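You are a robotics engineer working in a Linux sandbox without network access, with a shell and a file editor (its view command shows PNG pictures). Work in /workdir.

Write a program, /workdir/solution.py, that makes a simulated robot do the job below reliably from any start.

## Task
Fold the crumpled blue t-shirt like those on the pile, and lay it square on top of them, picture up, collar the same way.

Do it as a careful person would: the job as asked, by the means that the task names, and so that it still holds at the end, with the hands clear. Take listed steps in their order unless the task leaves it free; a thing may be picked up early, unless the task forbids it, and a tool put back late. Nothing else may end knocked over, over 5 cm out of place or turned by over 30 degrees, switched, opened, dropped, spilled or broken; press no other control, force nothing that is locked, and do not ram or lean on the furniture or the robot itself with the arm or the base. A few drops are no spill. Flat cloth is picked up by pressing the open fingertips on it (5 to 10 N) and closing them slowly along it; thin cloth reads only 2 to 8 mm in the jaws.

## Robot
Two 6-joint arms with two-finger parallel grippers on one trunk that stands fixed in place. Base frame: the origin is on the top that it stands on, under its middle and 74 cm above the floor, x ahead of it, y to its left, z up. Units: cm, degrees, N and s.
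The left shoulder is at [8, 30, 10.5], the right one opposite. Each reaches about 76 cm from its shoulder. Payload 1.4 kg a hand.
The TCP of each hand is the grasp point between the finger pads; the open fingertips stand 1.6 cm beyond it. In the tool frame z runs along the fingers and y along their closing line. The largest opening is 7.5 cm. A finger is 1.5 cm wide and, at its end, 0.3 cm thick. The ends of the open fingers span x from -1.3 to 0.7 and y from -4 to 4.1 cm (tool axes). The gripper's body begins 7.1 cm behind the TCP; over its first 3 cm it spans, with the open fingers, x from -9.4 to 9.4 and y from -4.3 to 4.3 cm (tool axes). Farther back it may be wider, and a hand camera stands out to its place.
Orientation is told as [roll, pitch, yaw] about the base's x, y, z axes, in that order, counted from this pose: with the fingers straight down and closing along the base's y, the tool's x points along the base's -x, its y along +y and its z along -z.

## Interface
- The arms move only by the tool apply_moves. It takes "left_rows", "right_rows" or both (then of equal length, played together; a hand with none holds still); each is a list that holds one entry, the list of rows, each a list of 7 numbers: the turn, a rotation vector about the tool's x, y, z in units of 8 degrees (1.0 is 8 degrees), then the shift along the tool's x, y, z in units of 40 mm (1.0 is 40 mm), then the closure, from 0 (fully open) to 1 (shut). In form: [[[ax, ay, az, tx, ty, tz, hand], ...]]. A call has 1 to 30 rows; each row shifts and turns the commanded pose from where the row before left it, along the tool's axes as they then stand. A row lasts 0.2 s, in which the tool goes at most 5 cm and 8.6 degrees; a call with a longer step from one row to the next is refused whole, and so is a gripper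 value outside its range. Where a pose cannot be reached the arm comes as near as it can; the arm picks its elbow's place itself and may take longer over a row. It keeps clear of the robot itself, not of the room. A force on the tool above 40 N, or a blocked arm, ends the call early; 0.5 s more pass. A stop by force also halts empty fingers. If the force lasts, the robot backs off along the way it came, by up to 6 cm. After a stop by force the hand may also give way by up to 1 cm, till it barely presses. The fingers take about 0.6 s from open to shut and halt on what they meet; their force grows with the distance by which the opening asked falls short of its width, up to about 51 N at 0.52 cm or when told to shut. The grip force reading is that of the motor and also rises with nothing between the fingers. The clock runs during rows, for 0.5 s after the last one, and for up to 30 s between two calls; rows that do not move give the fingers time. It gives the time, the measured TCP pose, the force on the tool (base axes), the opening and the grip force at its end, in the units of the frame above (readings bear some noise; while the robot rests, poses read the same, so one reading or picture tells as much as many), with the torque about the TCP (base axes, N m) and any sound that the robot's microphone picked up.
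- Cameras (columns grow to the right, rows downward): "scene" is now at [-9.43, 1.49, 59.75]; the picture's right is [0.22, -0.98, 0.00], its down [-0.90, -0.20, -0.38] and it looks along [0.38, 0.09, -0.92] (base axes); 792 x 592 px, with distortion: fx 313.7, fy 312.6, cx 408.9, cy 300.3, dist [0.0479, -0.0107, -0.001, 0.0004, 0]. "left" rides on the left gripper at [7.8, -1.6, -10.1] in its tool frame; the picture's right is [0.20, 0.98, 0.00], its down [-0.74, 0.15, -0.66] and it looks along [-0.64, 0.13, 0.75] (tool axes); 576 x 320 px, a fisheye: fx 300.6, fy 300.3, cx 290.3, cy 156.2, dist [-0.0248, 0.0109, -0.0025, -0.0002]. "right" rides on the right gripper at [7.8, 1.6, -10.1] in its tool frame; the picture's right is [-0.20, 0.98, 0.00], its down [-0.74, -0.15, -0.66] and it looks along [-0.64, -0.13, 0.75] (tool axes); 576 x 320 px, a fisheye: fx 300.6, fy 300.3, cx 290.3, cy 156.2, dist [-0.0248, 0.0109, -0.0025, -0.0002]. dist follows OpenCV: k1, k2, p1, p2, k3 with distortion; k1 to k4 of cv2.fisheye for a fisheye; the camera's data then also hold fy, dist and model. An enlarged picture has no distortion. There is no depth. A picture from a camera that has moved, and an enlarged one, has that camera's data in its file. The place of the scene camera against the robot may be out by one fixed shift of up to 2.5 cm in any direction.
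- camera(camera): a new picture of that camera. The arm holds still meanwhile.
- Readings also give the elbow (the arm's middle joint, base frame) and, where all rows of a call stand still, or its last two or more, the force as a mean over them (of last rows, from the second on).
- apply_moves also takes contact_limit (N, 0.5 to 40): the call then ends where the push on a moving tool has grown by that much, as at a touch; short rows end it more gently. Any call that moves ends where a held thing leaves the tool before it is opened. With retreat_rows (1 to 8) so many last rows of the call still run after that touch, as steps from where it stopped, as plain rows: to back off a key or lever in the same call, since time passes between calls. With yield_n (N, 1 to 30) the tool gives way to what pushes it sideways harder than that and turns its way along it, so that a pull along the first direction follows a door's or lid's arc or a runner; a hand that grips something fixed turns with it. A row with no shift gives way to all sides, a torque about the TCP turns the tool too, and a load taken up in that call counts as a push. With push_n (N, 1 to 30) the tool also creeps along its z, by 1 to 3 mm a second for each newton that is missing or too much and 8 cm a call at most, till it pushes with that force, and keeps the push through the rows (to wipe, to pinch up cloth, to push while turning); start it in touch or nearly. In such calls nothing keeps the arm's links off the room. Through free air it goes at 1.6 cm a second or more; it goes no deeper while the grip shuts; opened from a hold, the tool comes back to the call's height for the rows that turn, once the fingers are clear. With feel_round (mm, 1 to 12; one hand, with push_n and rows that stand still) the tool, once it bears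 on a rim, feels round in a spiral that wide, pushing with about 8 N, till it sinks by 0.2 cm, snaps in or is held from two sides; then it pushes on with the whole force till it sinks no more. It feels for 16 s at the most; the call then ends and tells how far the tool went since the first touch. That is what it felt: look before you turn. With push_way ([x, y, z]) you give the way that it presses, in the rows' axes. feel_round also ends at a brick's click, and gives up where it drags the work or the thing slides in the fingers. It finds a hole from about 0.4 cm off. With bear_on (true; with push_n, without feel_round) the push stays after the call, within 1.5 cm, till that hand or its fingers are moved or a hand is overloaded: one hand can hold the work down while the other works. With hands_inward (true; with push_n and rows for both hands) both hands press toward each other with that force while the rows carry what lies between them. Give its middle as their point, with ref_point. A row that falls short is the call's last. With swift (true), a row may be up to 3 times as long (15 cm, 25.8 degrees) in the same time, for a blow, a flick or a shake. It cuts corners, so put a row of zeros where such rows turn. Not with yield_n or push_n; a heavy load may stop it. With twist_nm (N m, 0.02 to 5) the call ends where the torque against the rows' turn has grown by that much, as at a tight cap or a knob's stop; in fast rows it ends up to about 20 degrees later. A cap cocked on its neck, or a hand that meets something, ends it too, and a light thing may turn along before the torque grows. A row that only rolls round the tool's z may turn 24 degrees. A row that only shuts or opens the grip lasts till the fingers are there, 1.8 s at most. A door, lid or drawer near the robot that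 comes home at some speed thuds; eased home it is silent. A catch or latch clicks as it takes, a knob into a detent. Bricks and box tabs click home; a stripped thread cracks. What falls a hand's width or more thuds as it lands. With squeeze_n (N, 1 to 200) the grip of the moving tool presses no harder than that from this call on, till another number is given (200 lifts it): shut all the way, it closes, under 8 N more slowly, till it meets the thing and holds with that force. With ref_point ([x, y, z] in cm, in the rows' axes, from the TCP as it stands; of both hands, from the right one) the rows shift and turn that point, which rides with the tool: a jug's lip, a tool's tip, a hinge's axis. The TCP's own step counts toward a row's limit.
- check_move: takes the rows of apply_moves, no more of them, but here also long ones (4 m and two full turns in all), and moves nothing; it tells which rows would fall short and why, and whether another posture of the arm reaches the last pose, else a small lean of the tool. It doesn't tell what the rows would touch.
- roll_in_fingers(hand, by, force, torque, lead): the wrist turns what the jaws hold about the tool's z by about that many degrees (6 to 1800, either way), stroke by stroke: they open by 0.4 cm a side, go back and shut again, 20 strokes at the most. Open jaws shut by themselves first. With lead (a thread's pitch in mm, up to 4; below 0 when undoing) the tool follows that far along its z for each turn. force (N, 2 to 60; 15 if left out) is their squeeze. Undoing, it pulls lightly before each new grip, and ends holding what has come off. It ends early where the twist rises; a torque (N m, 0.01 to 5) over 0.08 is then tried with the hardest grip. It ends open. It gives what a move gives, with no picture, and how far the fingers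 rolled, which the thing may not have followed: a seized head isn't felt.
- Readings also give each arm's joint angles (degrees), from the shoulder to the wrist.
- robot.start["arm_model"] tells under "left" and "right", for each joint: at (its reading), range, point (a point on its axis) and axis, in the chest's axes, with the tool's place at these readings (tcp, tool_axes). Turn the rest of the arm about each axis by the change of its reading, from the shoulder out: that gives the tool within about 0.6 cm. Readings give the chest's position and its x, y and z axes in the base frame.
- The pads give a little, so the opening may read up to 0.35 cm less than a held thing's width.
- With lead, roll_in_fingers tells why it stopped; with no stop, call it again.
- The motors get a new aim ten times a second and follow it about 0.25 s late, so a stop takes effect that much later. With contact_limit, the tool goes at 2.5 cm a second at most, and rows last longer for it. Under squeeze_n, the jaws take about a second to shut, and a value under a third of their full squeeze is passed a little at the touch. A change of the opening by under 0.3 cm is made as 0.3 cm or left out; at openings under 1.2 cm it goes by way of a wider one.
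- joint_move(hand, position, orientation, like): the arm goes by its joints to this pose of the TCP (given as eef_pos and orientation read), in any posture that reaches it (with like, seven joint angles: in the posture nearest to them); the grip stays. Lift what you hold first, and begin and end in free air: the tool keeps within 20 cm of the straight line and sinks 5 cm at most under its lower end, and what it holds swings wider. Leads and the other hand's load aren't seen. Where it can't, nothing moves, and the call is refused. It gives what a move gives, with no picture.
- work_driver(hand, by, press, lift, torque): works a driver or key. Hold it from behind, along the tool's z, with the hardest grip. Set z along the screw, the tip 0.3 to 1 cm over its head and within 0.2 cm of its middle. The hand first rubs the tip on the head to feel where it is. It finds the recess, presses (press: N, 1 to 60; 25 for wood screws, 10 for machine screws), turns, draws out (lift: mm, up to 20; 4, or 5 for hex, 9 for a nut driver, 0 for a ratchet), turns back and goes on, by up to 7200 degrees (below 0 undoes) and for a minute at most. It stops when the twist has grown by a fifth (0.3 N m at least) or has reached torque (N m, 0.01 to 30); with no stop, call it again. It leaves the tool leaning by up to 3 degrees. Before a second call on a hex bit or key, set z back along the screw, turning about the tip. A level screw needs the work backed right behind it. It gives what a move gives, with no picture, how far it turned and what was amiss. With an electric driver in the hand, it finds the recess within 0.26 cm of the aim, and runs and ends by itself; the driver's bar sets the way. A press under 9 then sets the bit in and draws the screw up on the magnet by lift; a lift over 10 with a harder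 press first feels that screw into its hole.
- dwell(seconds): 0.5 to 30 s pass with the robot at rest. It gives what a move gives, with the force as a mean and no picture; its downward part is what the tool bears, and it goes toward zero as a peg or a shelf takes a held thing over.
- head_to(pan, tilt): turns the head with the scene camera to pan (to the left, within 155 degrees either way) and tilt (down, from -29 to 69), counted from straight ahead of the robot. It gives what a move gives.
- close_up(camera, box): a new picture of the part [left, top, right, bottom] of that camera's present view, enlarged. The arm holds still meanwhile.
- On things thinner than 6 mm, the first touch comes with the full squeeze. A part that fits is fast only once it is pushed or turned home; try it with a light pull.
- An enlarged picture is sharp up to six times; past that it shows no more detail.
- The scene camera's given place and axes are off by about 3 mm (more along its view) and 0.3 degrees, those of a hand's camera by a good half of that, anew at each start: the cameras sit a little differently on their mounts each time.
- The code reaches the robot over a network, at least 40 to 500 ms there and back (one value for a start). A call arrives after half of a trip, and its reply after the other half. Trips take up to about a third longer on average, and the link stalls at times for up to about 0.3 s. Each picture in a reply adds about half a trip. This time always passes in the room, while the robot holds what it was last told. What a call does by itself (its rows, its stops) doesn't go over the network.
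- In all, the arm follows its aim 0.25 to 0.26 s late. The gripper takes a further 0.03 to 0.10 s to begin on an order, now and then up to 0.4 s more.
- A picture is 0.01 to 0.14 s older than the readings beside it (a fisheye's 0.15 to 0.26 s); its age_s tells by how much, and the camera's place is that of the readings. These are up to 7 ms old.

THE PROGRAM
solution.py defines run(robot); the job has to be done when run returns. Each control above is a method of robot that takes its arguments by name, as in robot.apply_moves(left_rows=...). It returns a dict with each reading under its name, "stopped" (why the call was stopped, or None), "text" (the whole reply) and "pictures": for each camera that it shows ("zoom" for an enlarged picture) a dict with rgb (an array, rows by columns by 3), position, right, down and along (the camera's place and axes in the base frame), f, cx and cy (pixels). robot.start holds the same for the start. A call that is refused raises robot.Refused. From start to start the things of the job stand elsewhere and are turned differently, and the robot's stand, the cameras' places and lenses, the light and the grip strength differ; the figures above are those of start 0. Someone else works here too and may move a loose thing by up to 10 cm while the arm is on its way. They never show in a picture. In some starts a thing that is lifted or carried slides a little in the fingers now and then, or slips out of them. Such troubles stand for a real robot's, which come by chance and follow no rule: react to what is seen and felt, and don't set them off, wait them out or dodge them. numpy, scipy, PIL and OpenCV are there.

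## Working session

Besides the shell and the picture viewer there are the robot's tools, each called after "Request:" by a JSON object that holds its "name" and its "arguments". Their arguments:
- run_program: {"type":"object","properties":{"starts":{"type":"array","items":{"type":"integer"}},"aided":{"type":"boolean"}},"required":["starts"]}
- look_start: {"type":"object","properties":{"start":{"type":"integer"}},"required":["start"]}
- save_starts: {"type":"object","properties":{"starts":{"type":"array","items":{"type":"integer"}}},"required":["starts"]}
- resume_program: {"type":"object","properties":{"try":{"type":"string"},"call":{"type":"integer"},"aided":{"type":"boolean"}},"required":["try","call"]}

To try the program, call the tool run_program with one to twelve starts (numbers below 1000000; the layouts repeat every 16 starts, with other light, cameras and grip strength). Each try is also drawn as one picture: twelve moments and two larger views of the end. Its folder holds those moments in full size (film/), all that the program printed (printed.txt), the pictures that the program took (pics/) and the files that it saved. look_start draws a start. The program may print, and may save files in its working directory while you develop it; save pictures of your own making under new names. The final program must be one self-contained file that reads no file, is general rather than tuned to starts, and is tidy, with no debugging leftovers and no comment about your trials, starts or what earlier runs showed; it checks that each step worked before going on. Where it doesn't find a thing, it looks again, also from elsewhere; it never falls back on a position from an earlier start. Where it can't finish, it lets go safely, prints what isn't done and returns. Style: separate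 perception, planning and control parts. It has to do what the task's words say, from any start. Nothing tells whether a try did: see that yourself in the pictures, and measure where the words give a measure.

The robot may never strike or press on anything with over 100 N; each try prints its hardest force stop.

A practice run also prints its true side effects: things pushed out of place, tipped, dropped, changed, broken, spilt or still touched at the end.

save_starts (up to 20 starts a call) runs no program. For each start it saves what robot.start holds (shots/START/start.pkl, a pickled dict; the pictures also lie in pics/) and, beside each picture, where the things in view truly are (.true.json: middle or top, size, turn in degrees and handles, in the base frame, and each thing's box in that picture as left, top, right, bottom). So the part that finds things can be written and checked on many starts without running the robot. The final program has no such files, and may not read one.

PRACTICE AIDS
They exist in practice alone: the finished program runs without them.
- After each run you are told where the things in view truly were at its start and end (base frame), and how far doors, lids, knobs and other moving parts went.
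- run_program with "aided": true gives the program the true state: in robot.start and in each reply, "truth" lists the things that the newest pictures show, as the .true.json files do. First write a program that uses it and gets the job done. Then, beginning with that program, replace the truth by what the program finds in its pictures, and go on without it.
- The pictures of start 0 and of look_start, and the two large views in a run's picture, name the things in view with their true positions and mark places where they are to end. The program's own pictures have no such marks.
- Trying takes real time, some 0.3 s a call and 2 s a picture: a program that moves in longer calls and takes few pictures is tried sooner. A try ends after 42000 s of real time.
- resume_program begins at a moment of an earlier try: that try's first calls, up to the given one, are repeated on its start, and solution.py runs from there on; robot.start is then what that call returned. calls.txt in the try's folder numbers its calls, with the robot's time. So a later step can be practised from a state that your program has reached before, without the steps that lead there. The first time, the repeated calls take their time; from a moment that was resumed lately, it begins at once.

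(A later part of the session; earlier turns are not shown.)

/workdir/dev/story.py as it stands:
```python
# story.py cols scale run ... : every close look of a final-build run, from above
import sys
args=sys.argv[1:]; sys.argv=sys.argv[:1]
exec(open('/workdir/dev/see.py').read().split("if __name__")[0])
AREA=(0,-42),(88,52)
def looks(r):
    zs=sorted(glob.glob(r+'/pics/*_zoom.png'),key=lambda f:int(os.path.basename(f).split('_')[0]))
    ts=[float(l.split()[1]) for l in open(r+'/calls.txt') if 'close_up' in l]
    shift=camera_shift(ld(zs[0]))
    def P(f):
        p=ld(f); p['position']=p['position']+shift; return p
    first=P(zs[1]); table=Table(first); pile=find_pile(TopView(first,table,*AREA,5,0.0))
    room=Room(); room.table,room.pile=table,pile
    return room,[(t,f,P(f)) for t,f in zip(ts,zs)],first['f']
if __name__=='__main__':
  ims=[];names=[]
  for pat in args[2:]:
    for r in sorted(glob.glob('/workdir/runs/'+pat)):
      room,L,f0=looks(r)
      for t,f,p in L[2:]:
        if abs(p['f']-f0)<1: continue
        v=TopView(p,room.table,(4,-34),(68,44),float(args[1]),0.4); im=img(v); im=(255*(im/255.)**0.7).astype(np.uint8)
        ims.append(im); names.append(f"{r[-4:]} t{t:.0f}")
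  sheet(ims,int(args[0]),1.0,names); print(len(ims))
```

View /workdir/pics/close.png

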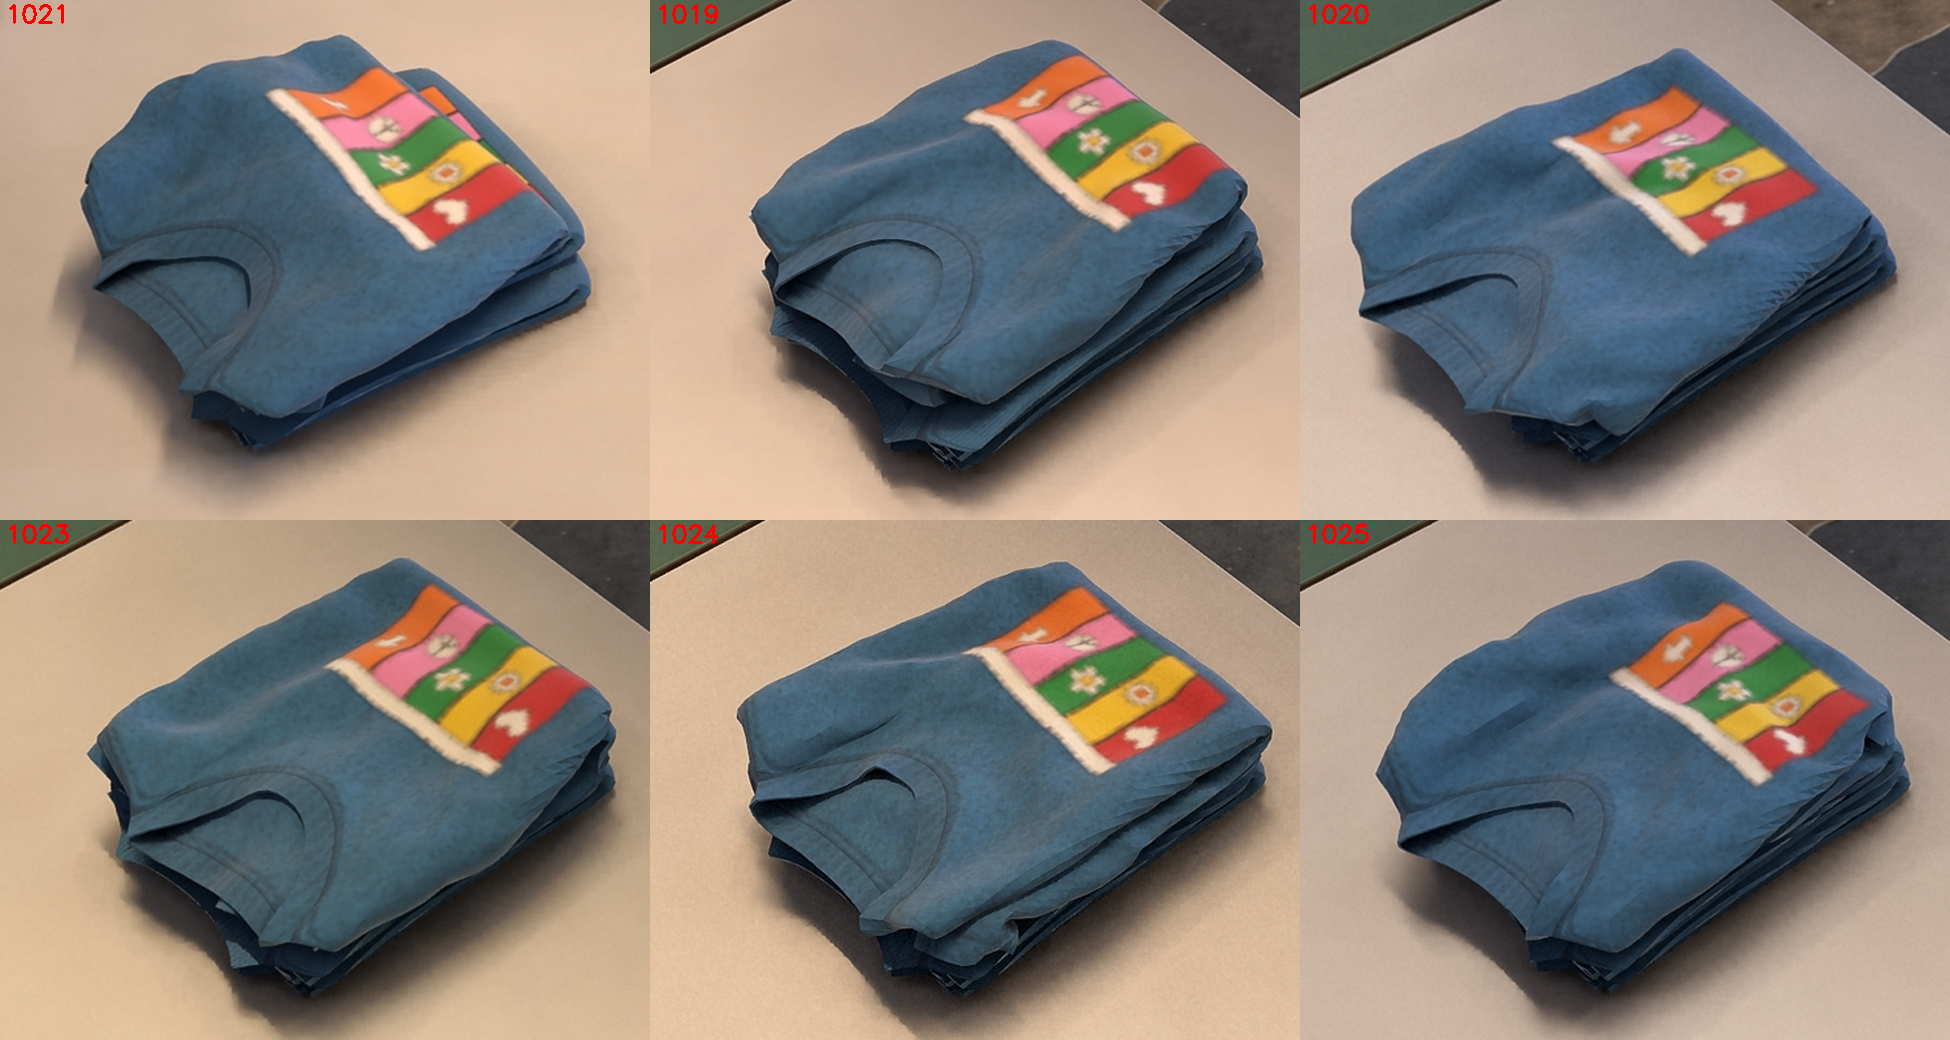

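```bash
cd /workdir && md5sum solution.py runs/060_start1014/solution.py runs/060_start1025/solution.py && grep -n "open(\|pickle\|imwrite\|truth\|print(" solution.py | grep -v "Print(" | head -20; grep -n "^import\|^from" solution.py; grep -n "#" solution.py | head -30; sed -n '/^if __name__/,$p' dev/story.py; timeout 500 python3 dev/story.py 11 2.0 060_start1020 2>&1 | tail -3; ls -t pics | head -3
```

```text
e86d3df8564b4e360c39505adc603bba  solution.py
e86d3df8564b4e360c39505adc603bba  runs/060_start1014/solution.py
e86d3df8564b4e360c39505adc603bba  runs/060_start1025/solution.py
1657:    print(f"Not done: {'; '.join(job.undone)}." if job.undone else "Done: the shirt lies folded on the pile.")
7:import contextlib
8:import itertools
9:import re
10:from collections import namedtuple
12:import cv2
13:import numpy as np
14:from scipy import ndimage, optimize, spatial
15:from scipy.spatial.transform import Rotation
49:# ======================================================================
50:# Perception: pictures, table and pile
51:# ======================================================================
257:# ======================================================================
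258:# Perception: the shirt
259:# ======================================================================
261:# The flat shirt, measured from the middle of its print: across (toward the orange stripe) and toward the collar.
270:# By so much the height of a folded shirt makes its far side look farther out.
483:# ======================================================================
484:# Planning: arm motion
485:# ======================================================================
667:# ======================================================================
668:# Planning: where to take the cloth and how to lay it
669:# ======================================================================
873:    # The hands aim so far off the pile's middle, and turned by so much at these distances ahead, as the packet drags and the arms give.
1018:# ======================================================================
1019:# Control: arms and camera
1020:# ======================================================================
1311:# ======================================================================
1312:# Control: the job
1313:# ======================================================================
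if __name__=='__main__':
  ims=[];names=[]
  for pat in args[2:]:
    for r in sorted(glob.glob('/workdir/runs/'+pat)):
      room,L,f0=looks(r)
      for t,f,p in L[2:]:
        if abs(p['f']-f0)<1: continue
        v=TopView(p,room.table,(4,-34),(68,44),float(args[1]),0.4); im=img(v); im=(255*(im/255.)**0.7).astype(np.uint8)
        ims.append(im); names.append(f"{r[-4:]} t{t:.0f}")
  sheet(ims,int(args[0]),1.0,names); print(len(ims))
58
t.png
close.png
s1021.png
```

View /workdir/pics/t.png

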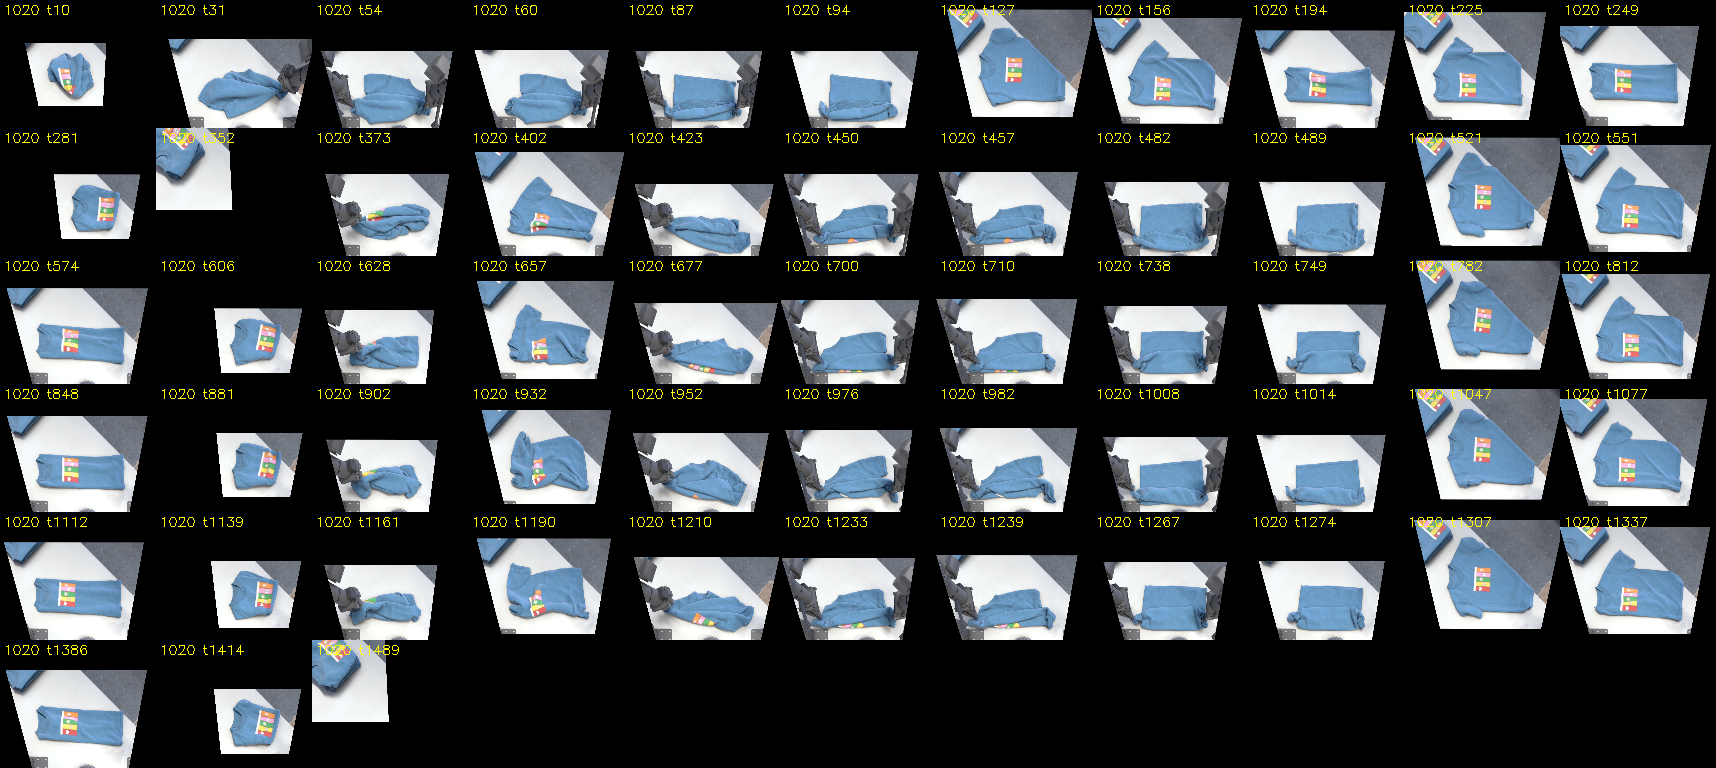

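```bash
cd /workdir && timeout 280 python3 dev/story.py 13 1.9 060_start1015 060_start1016 060_start1019 060_start1017 2>&1 | tail -1 && cp pics/t.png pics/story_a.png && timeout 280 python3 dev/story.py 13 1.9 060_start1018 060_start1021 060_start1022 060_start1023 2>&1 | tail -1 && cp pics/t.png pics/story_b.png
```

```text
135
156
```

View /workdir/pics/story_a.png

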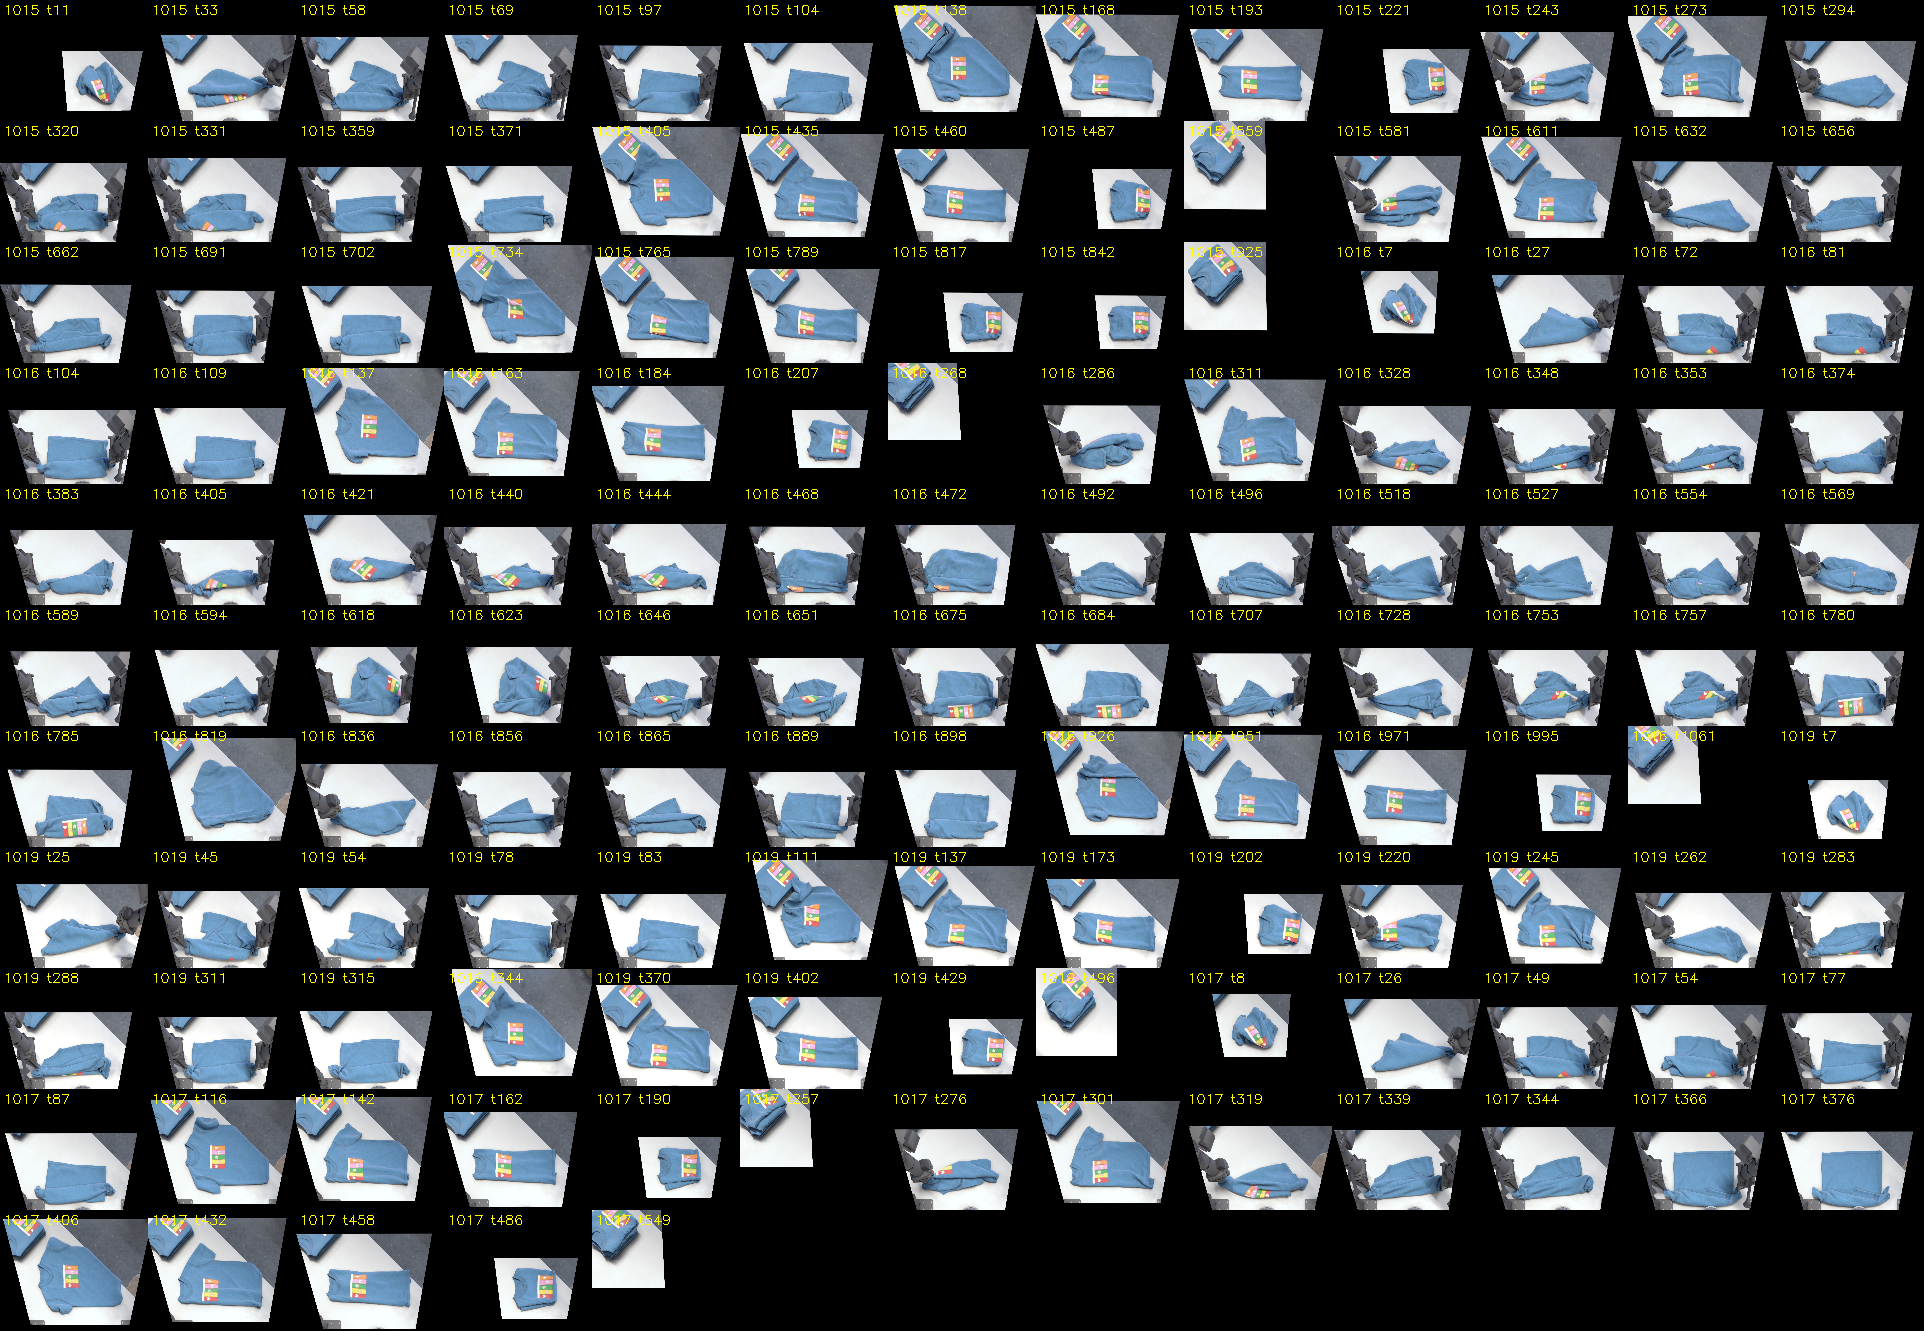

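View /workdir/pics/story_b.png

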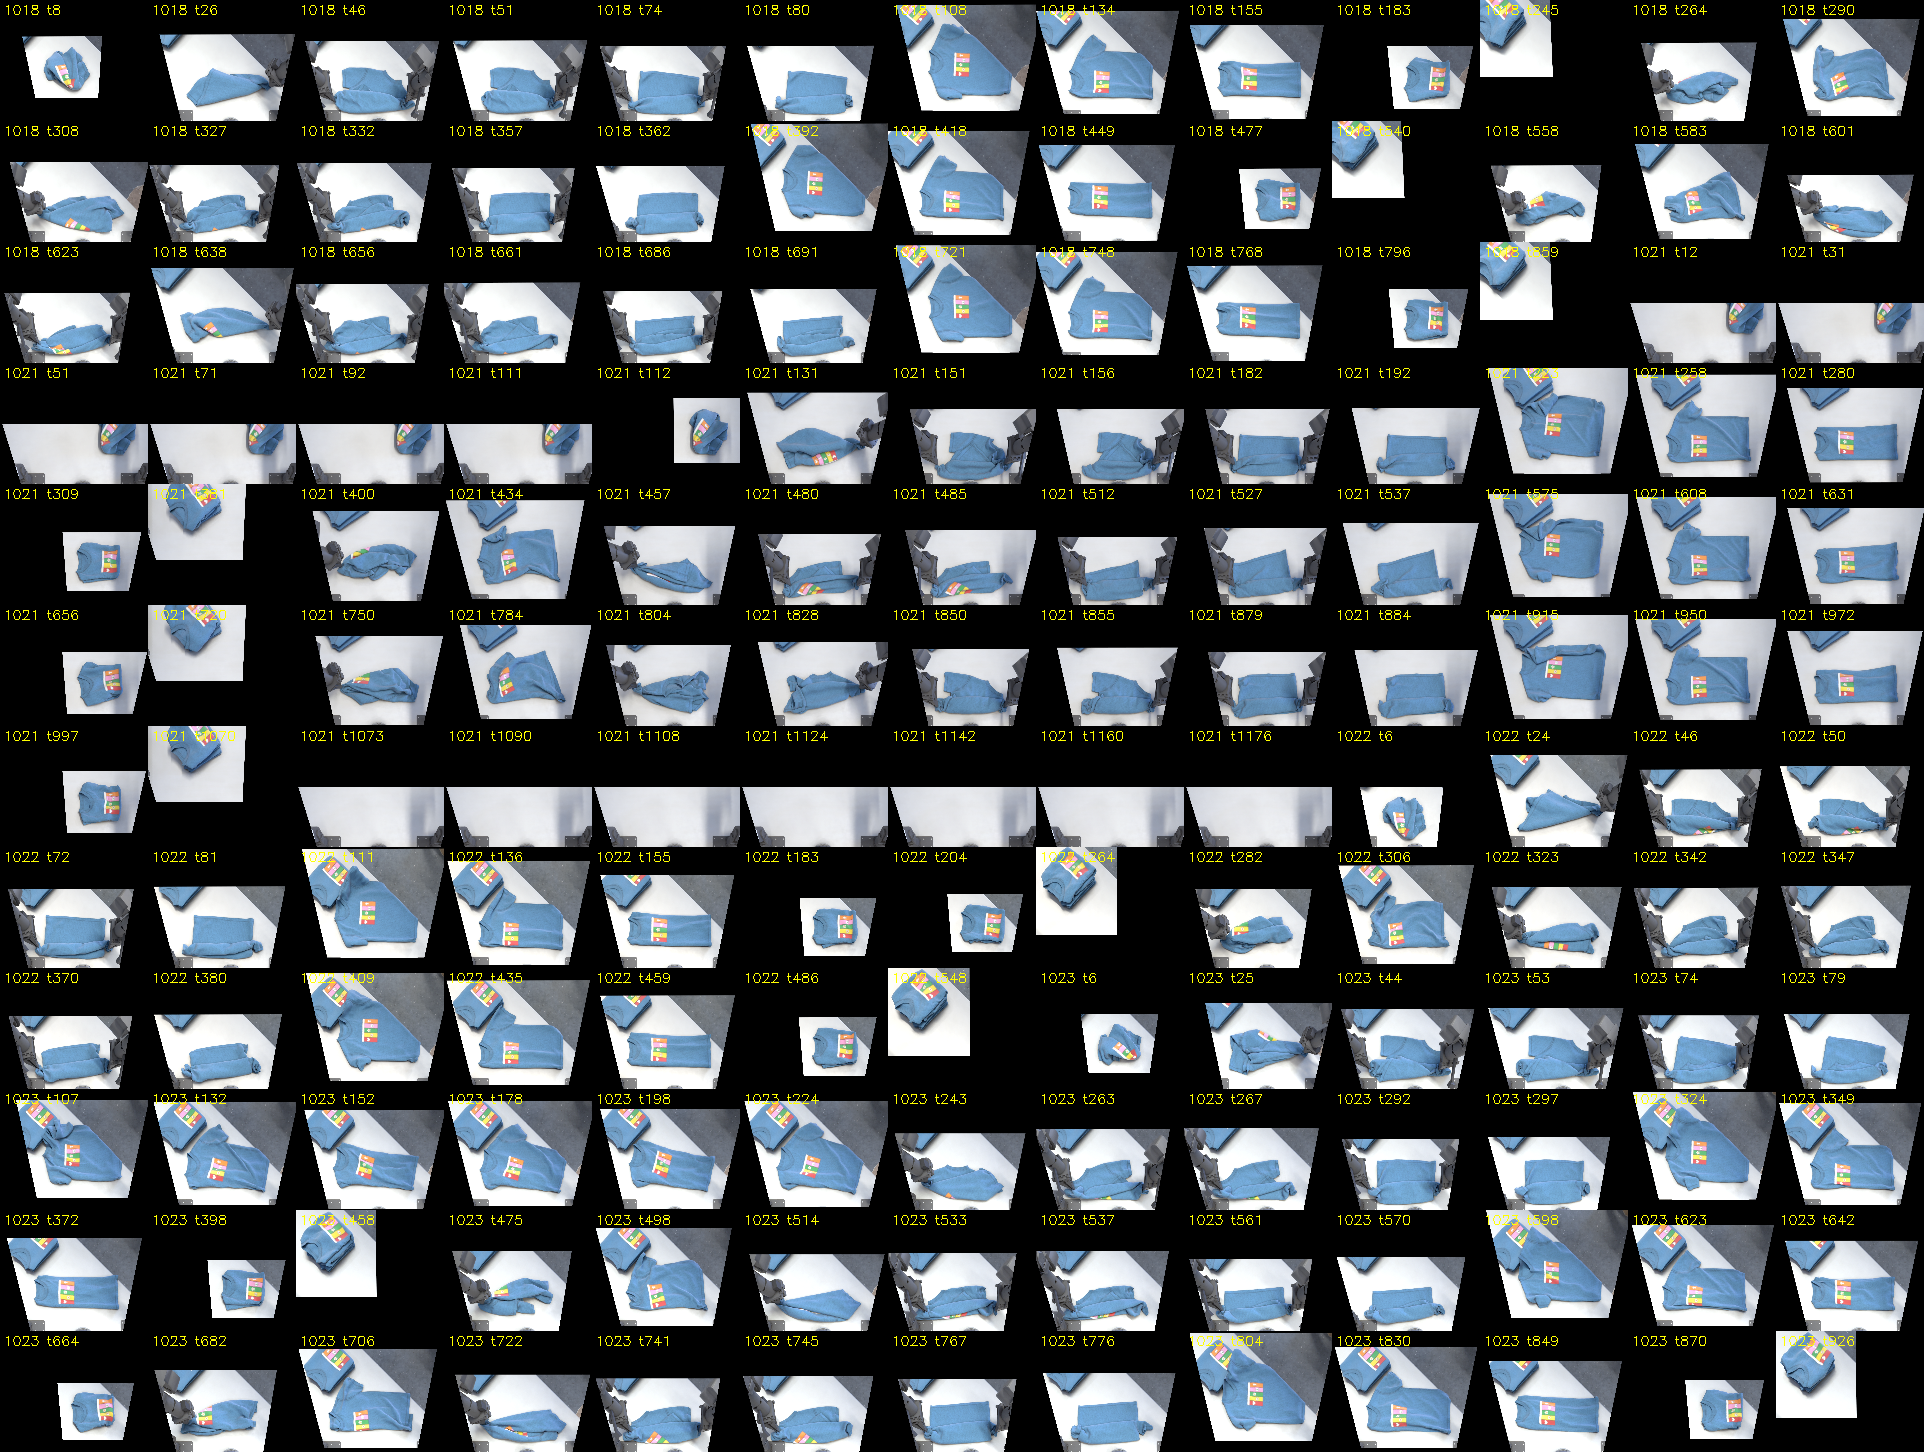

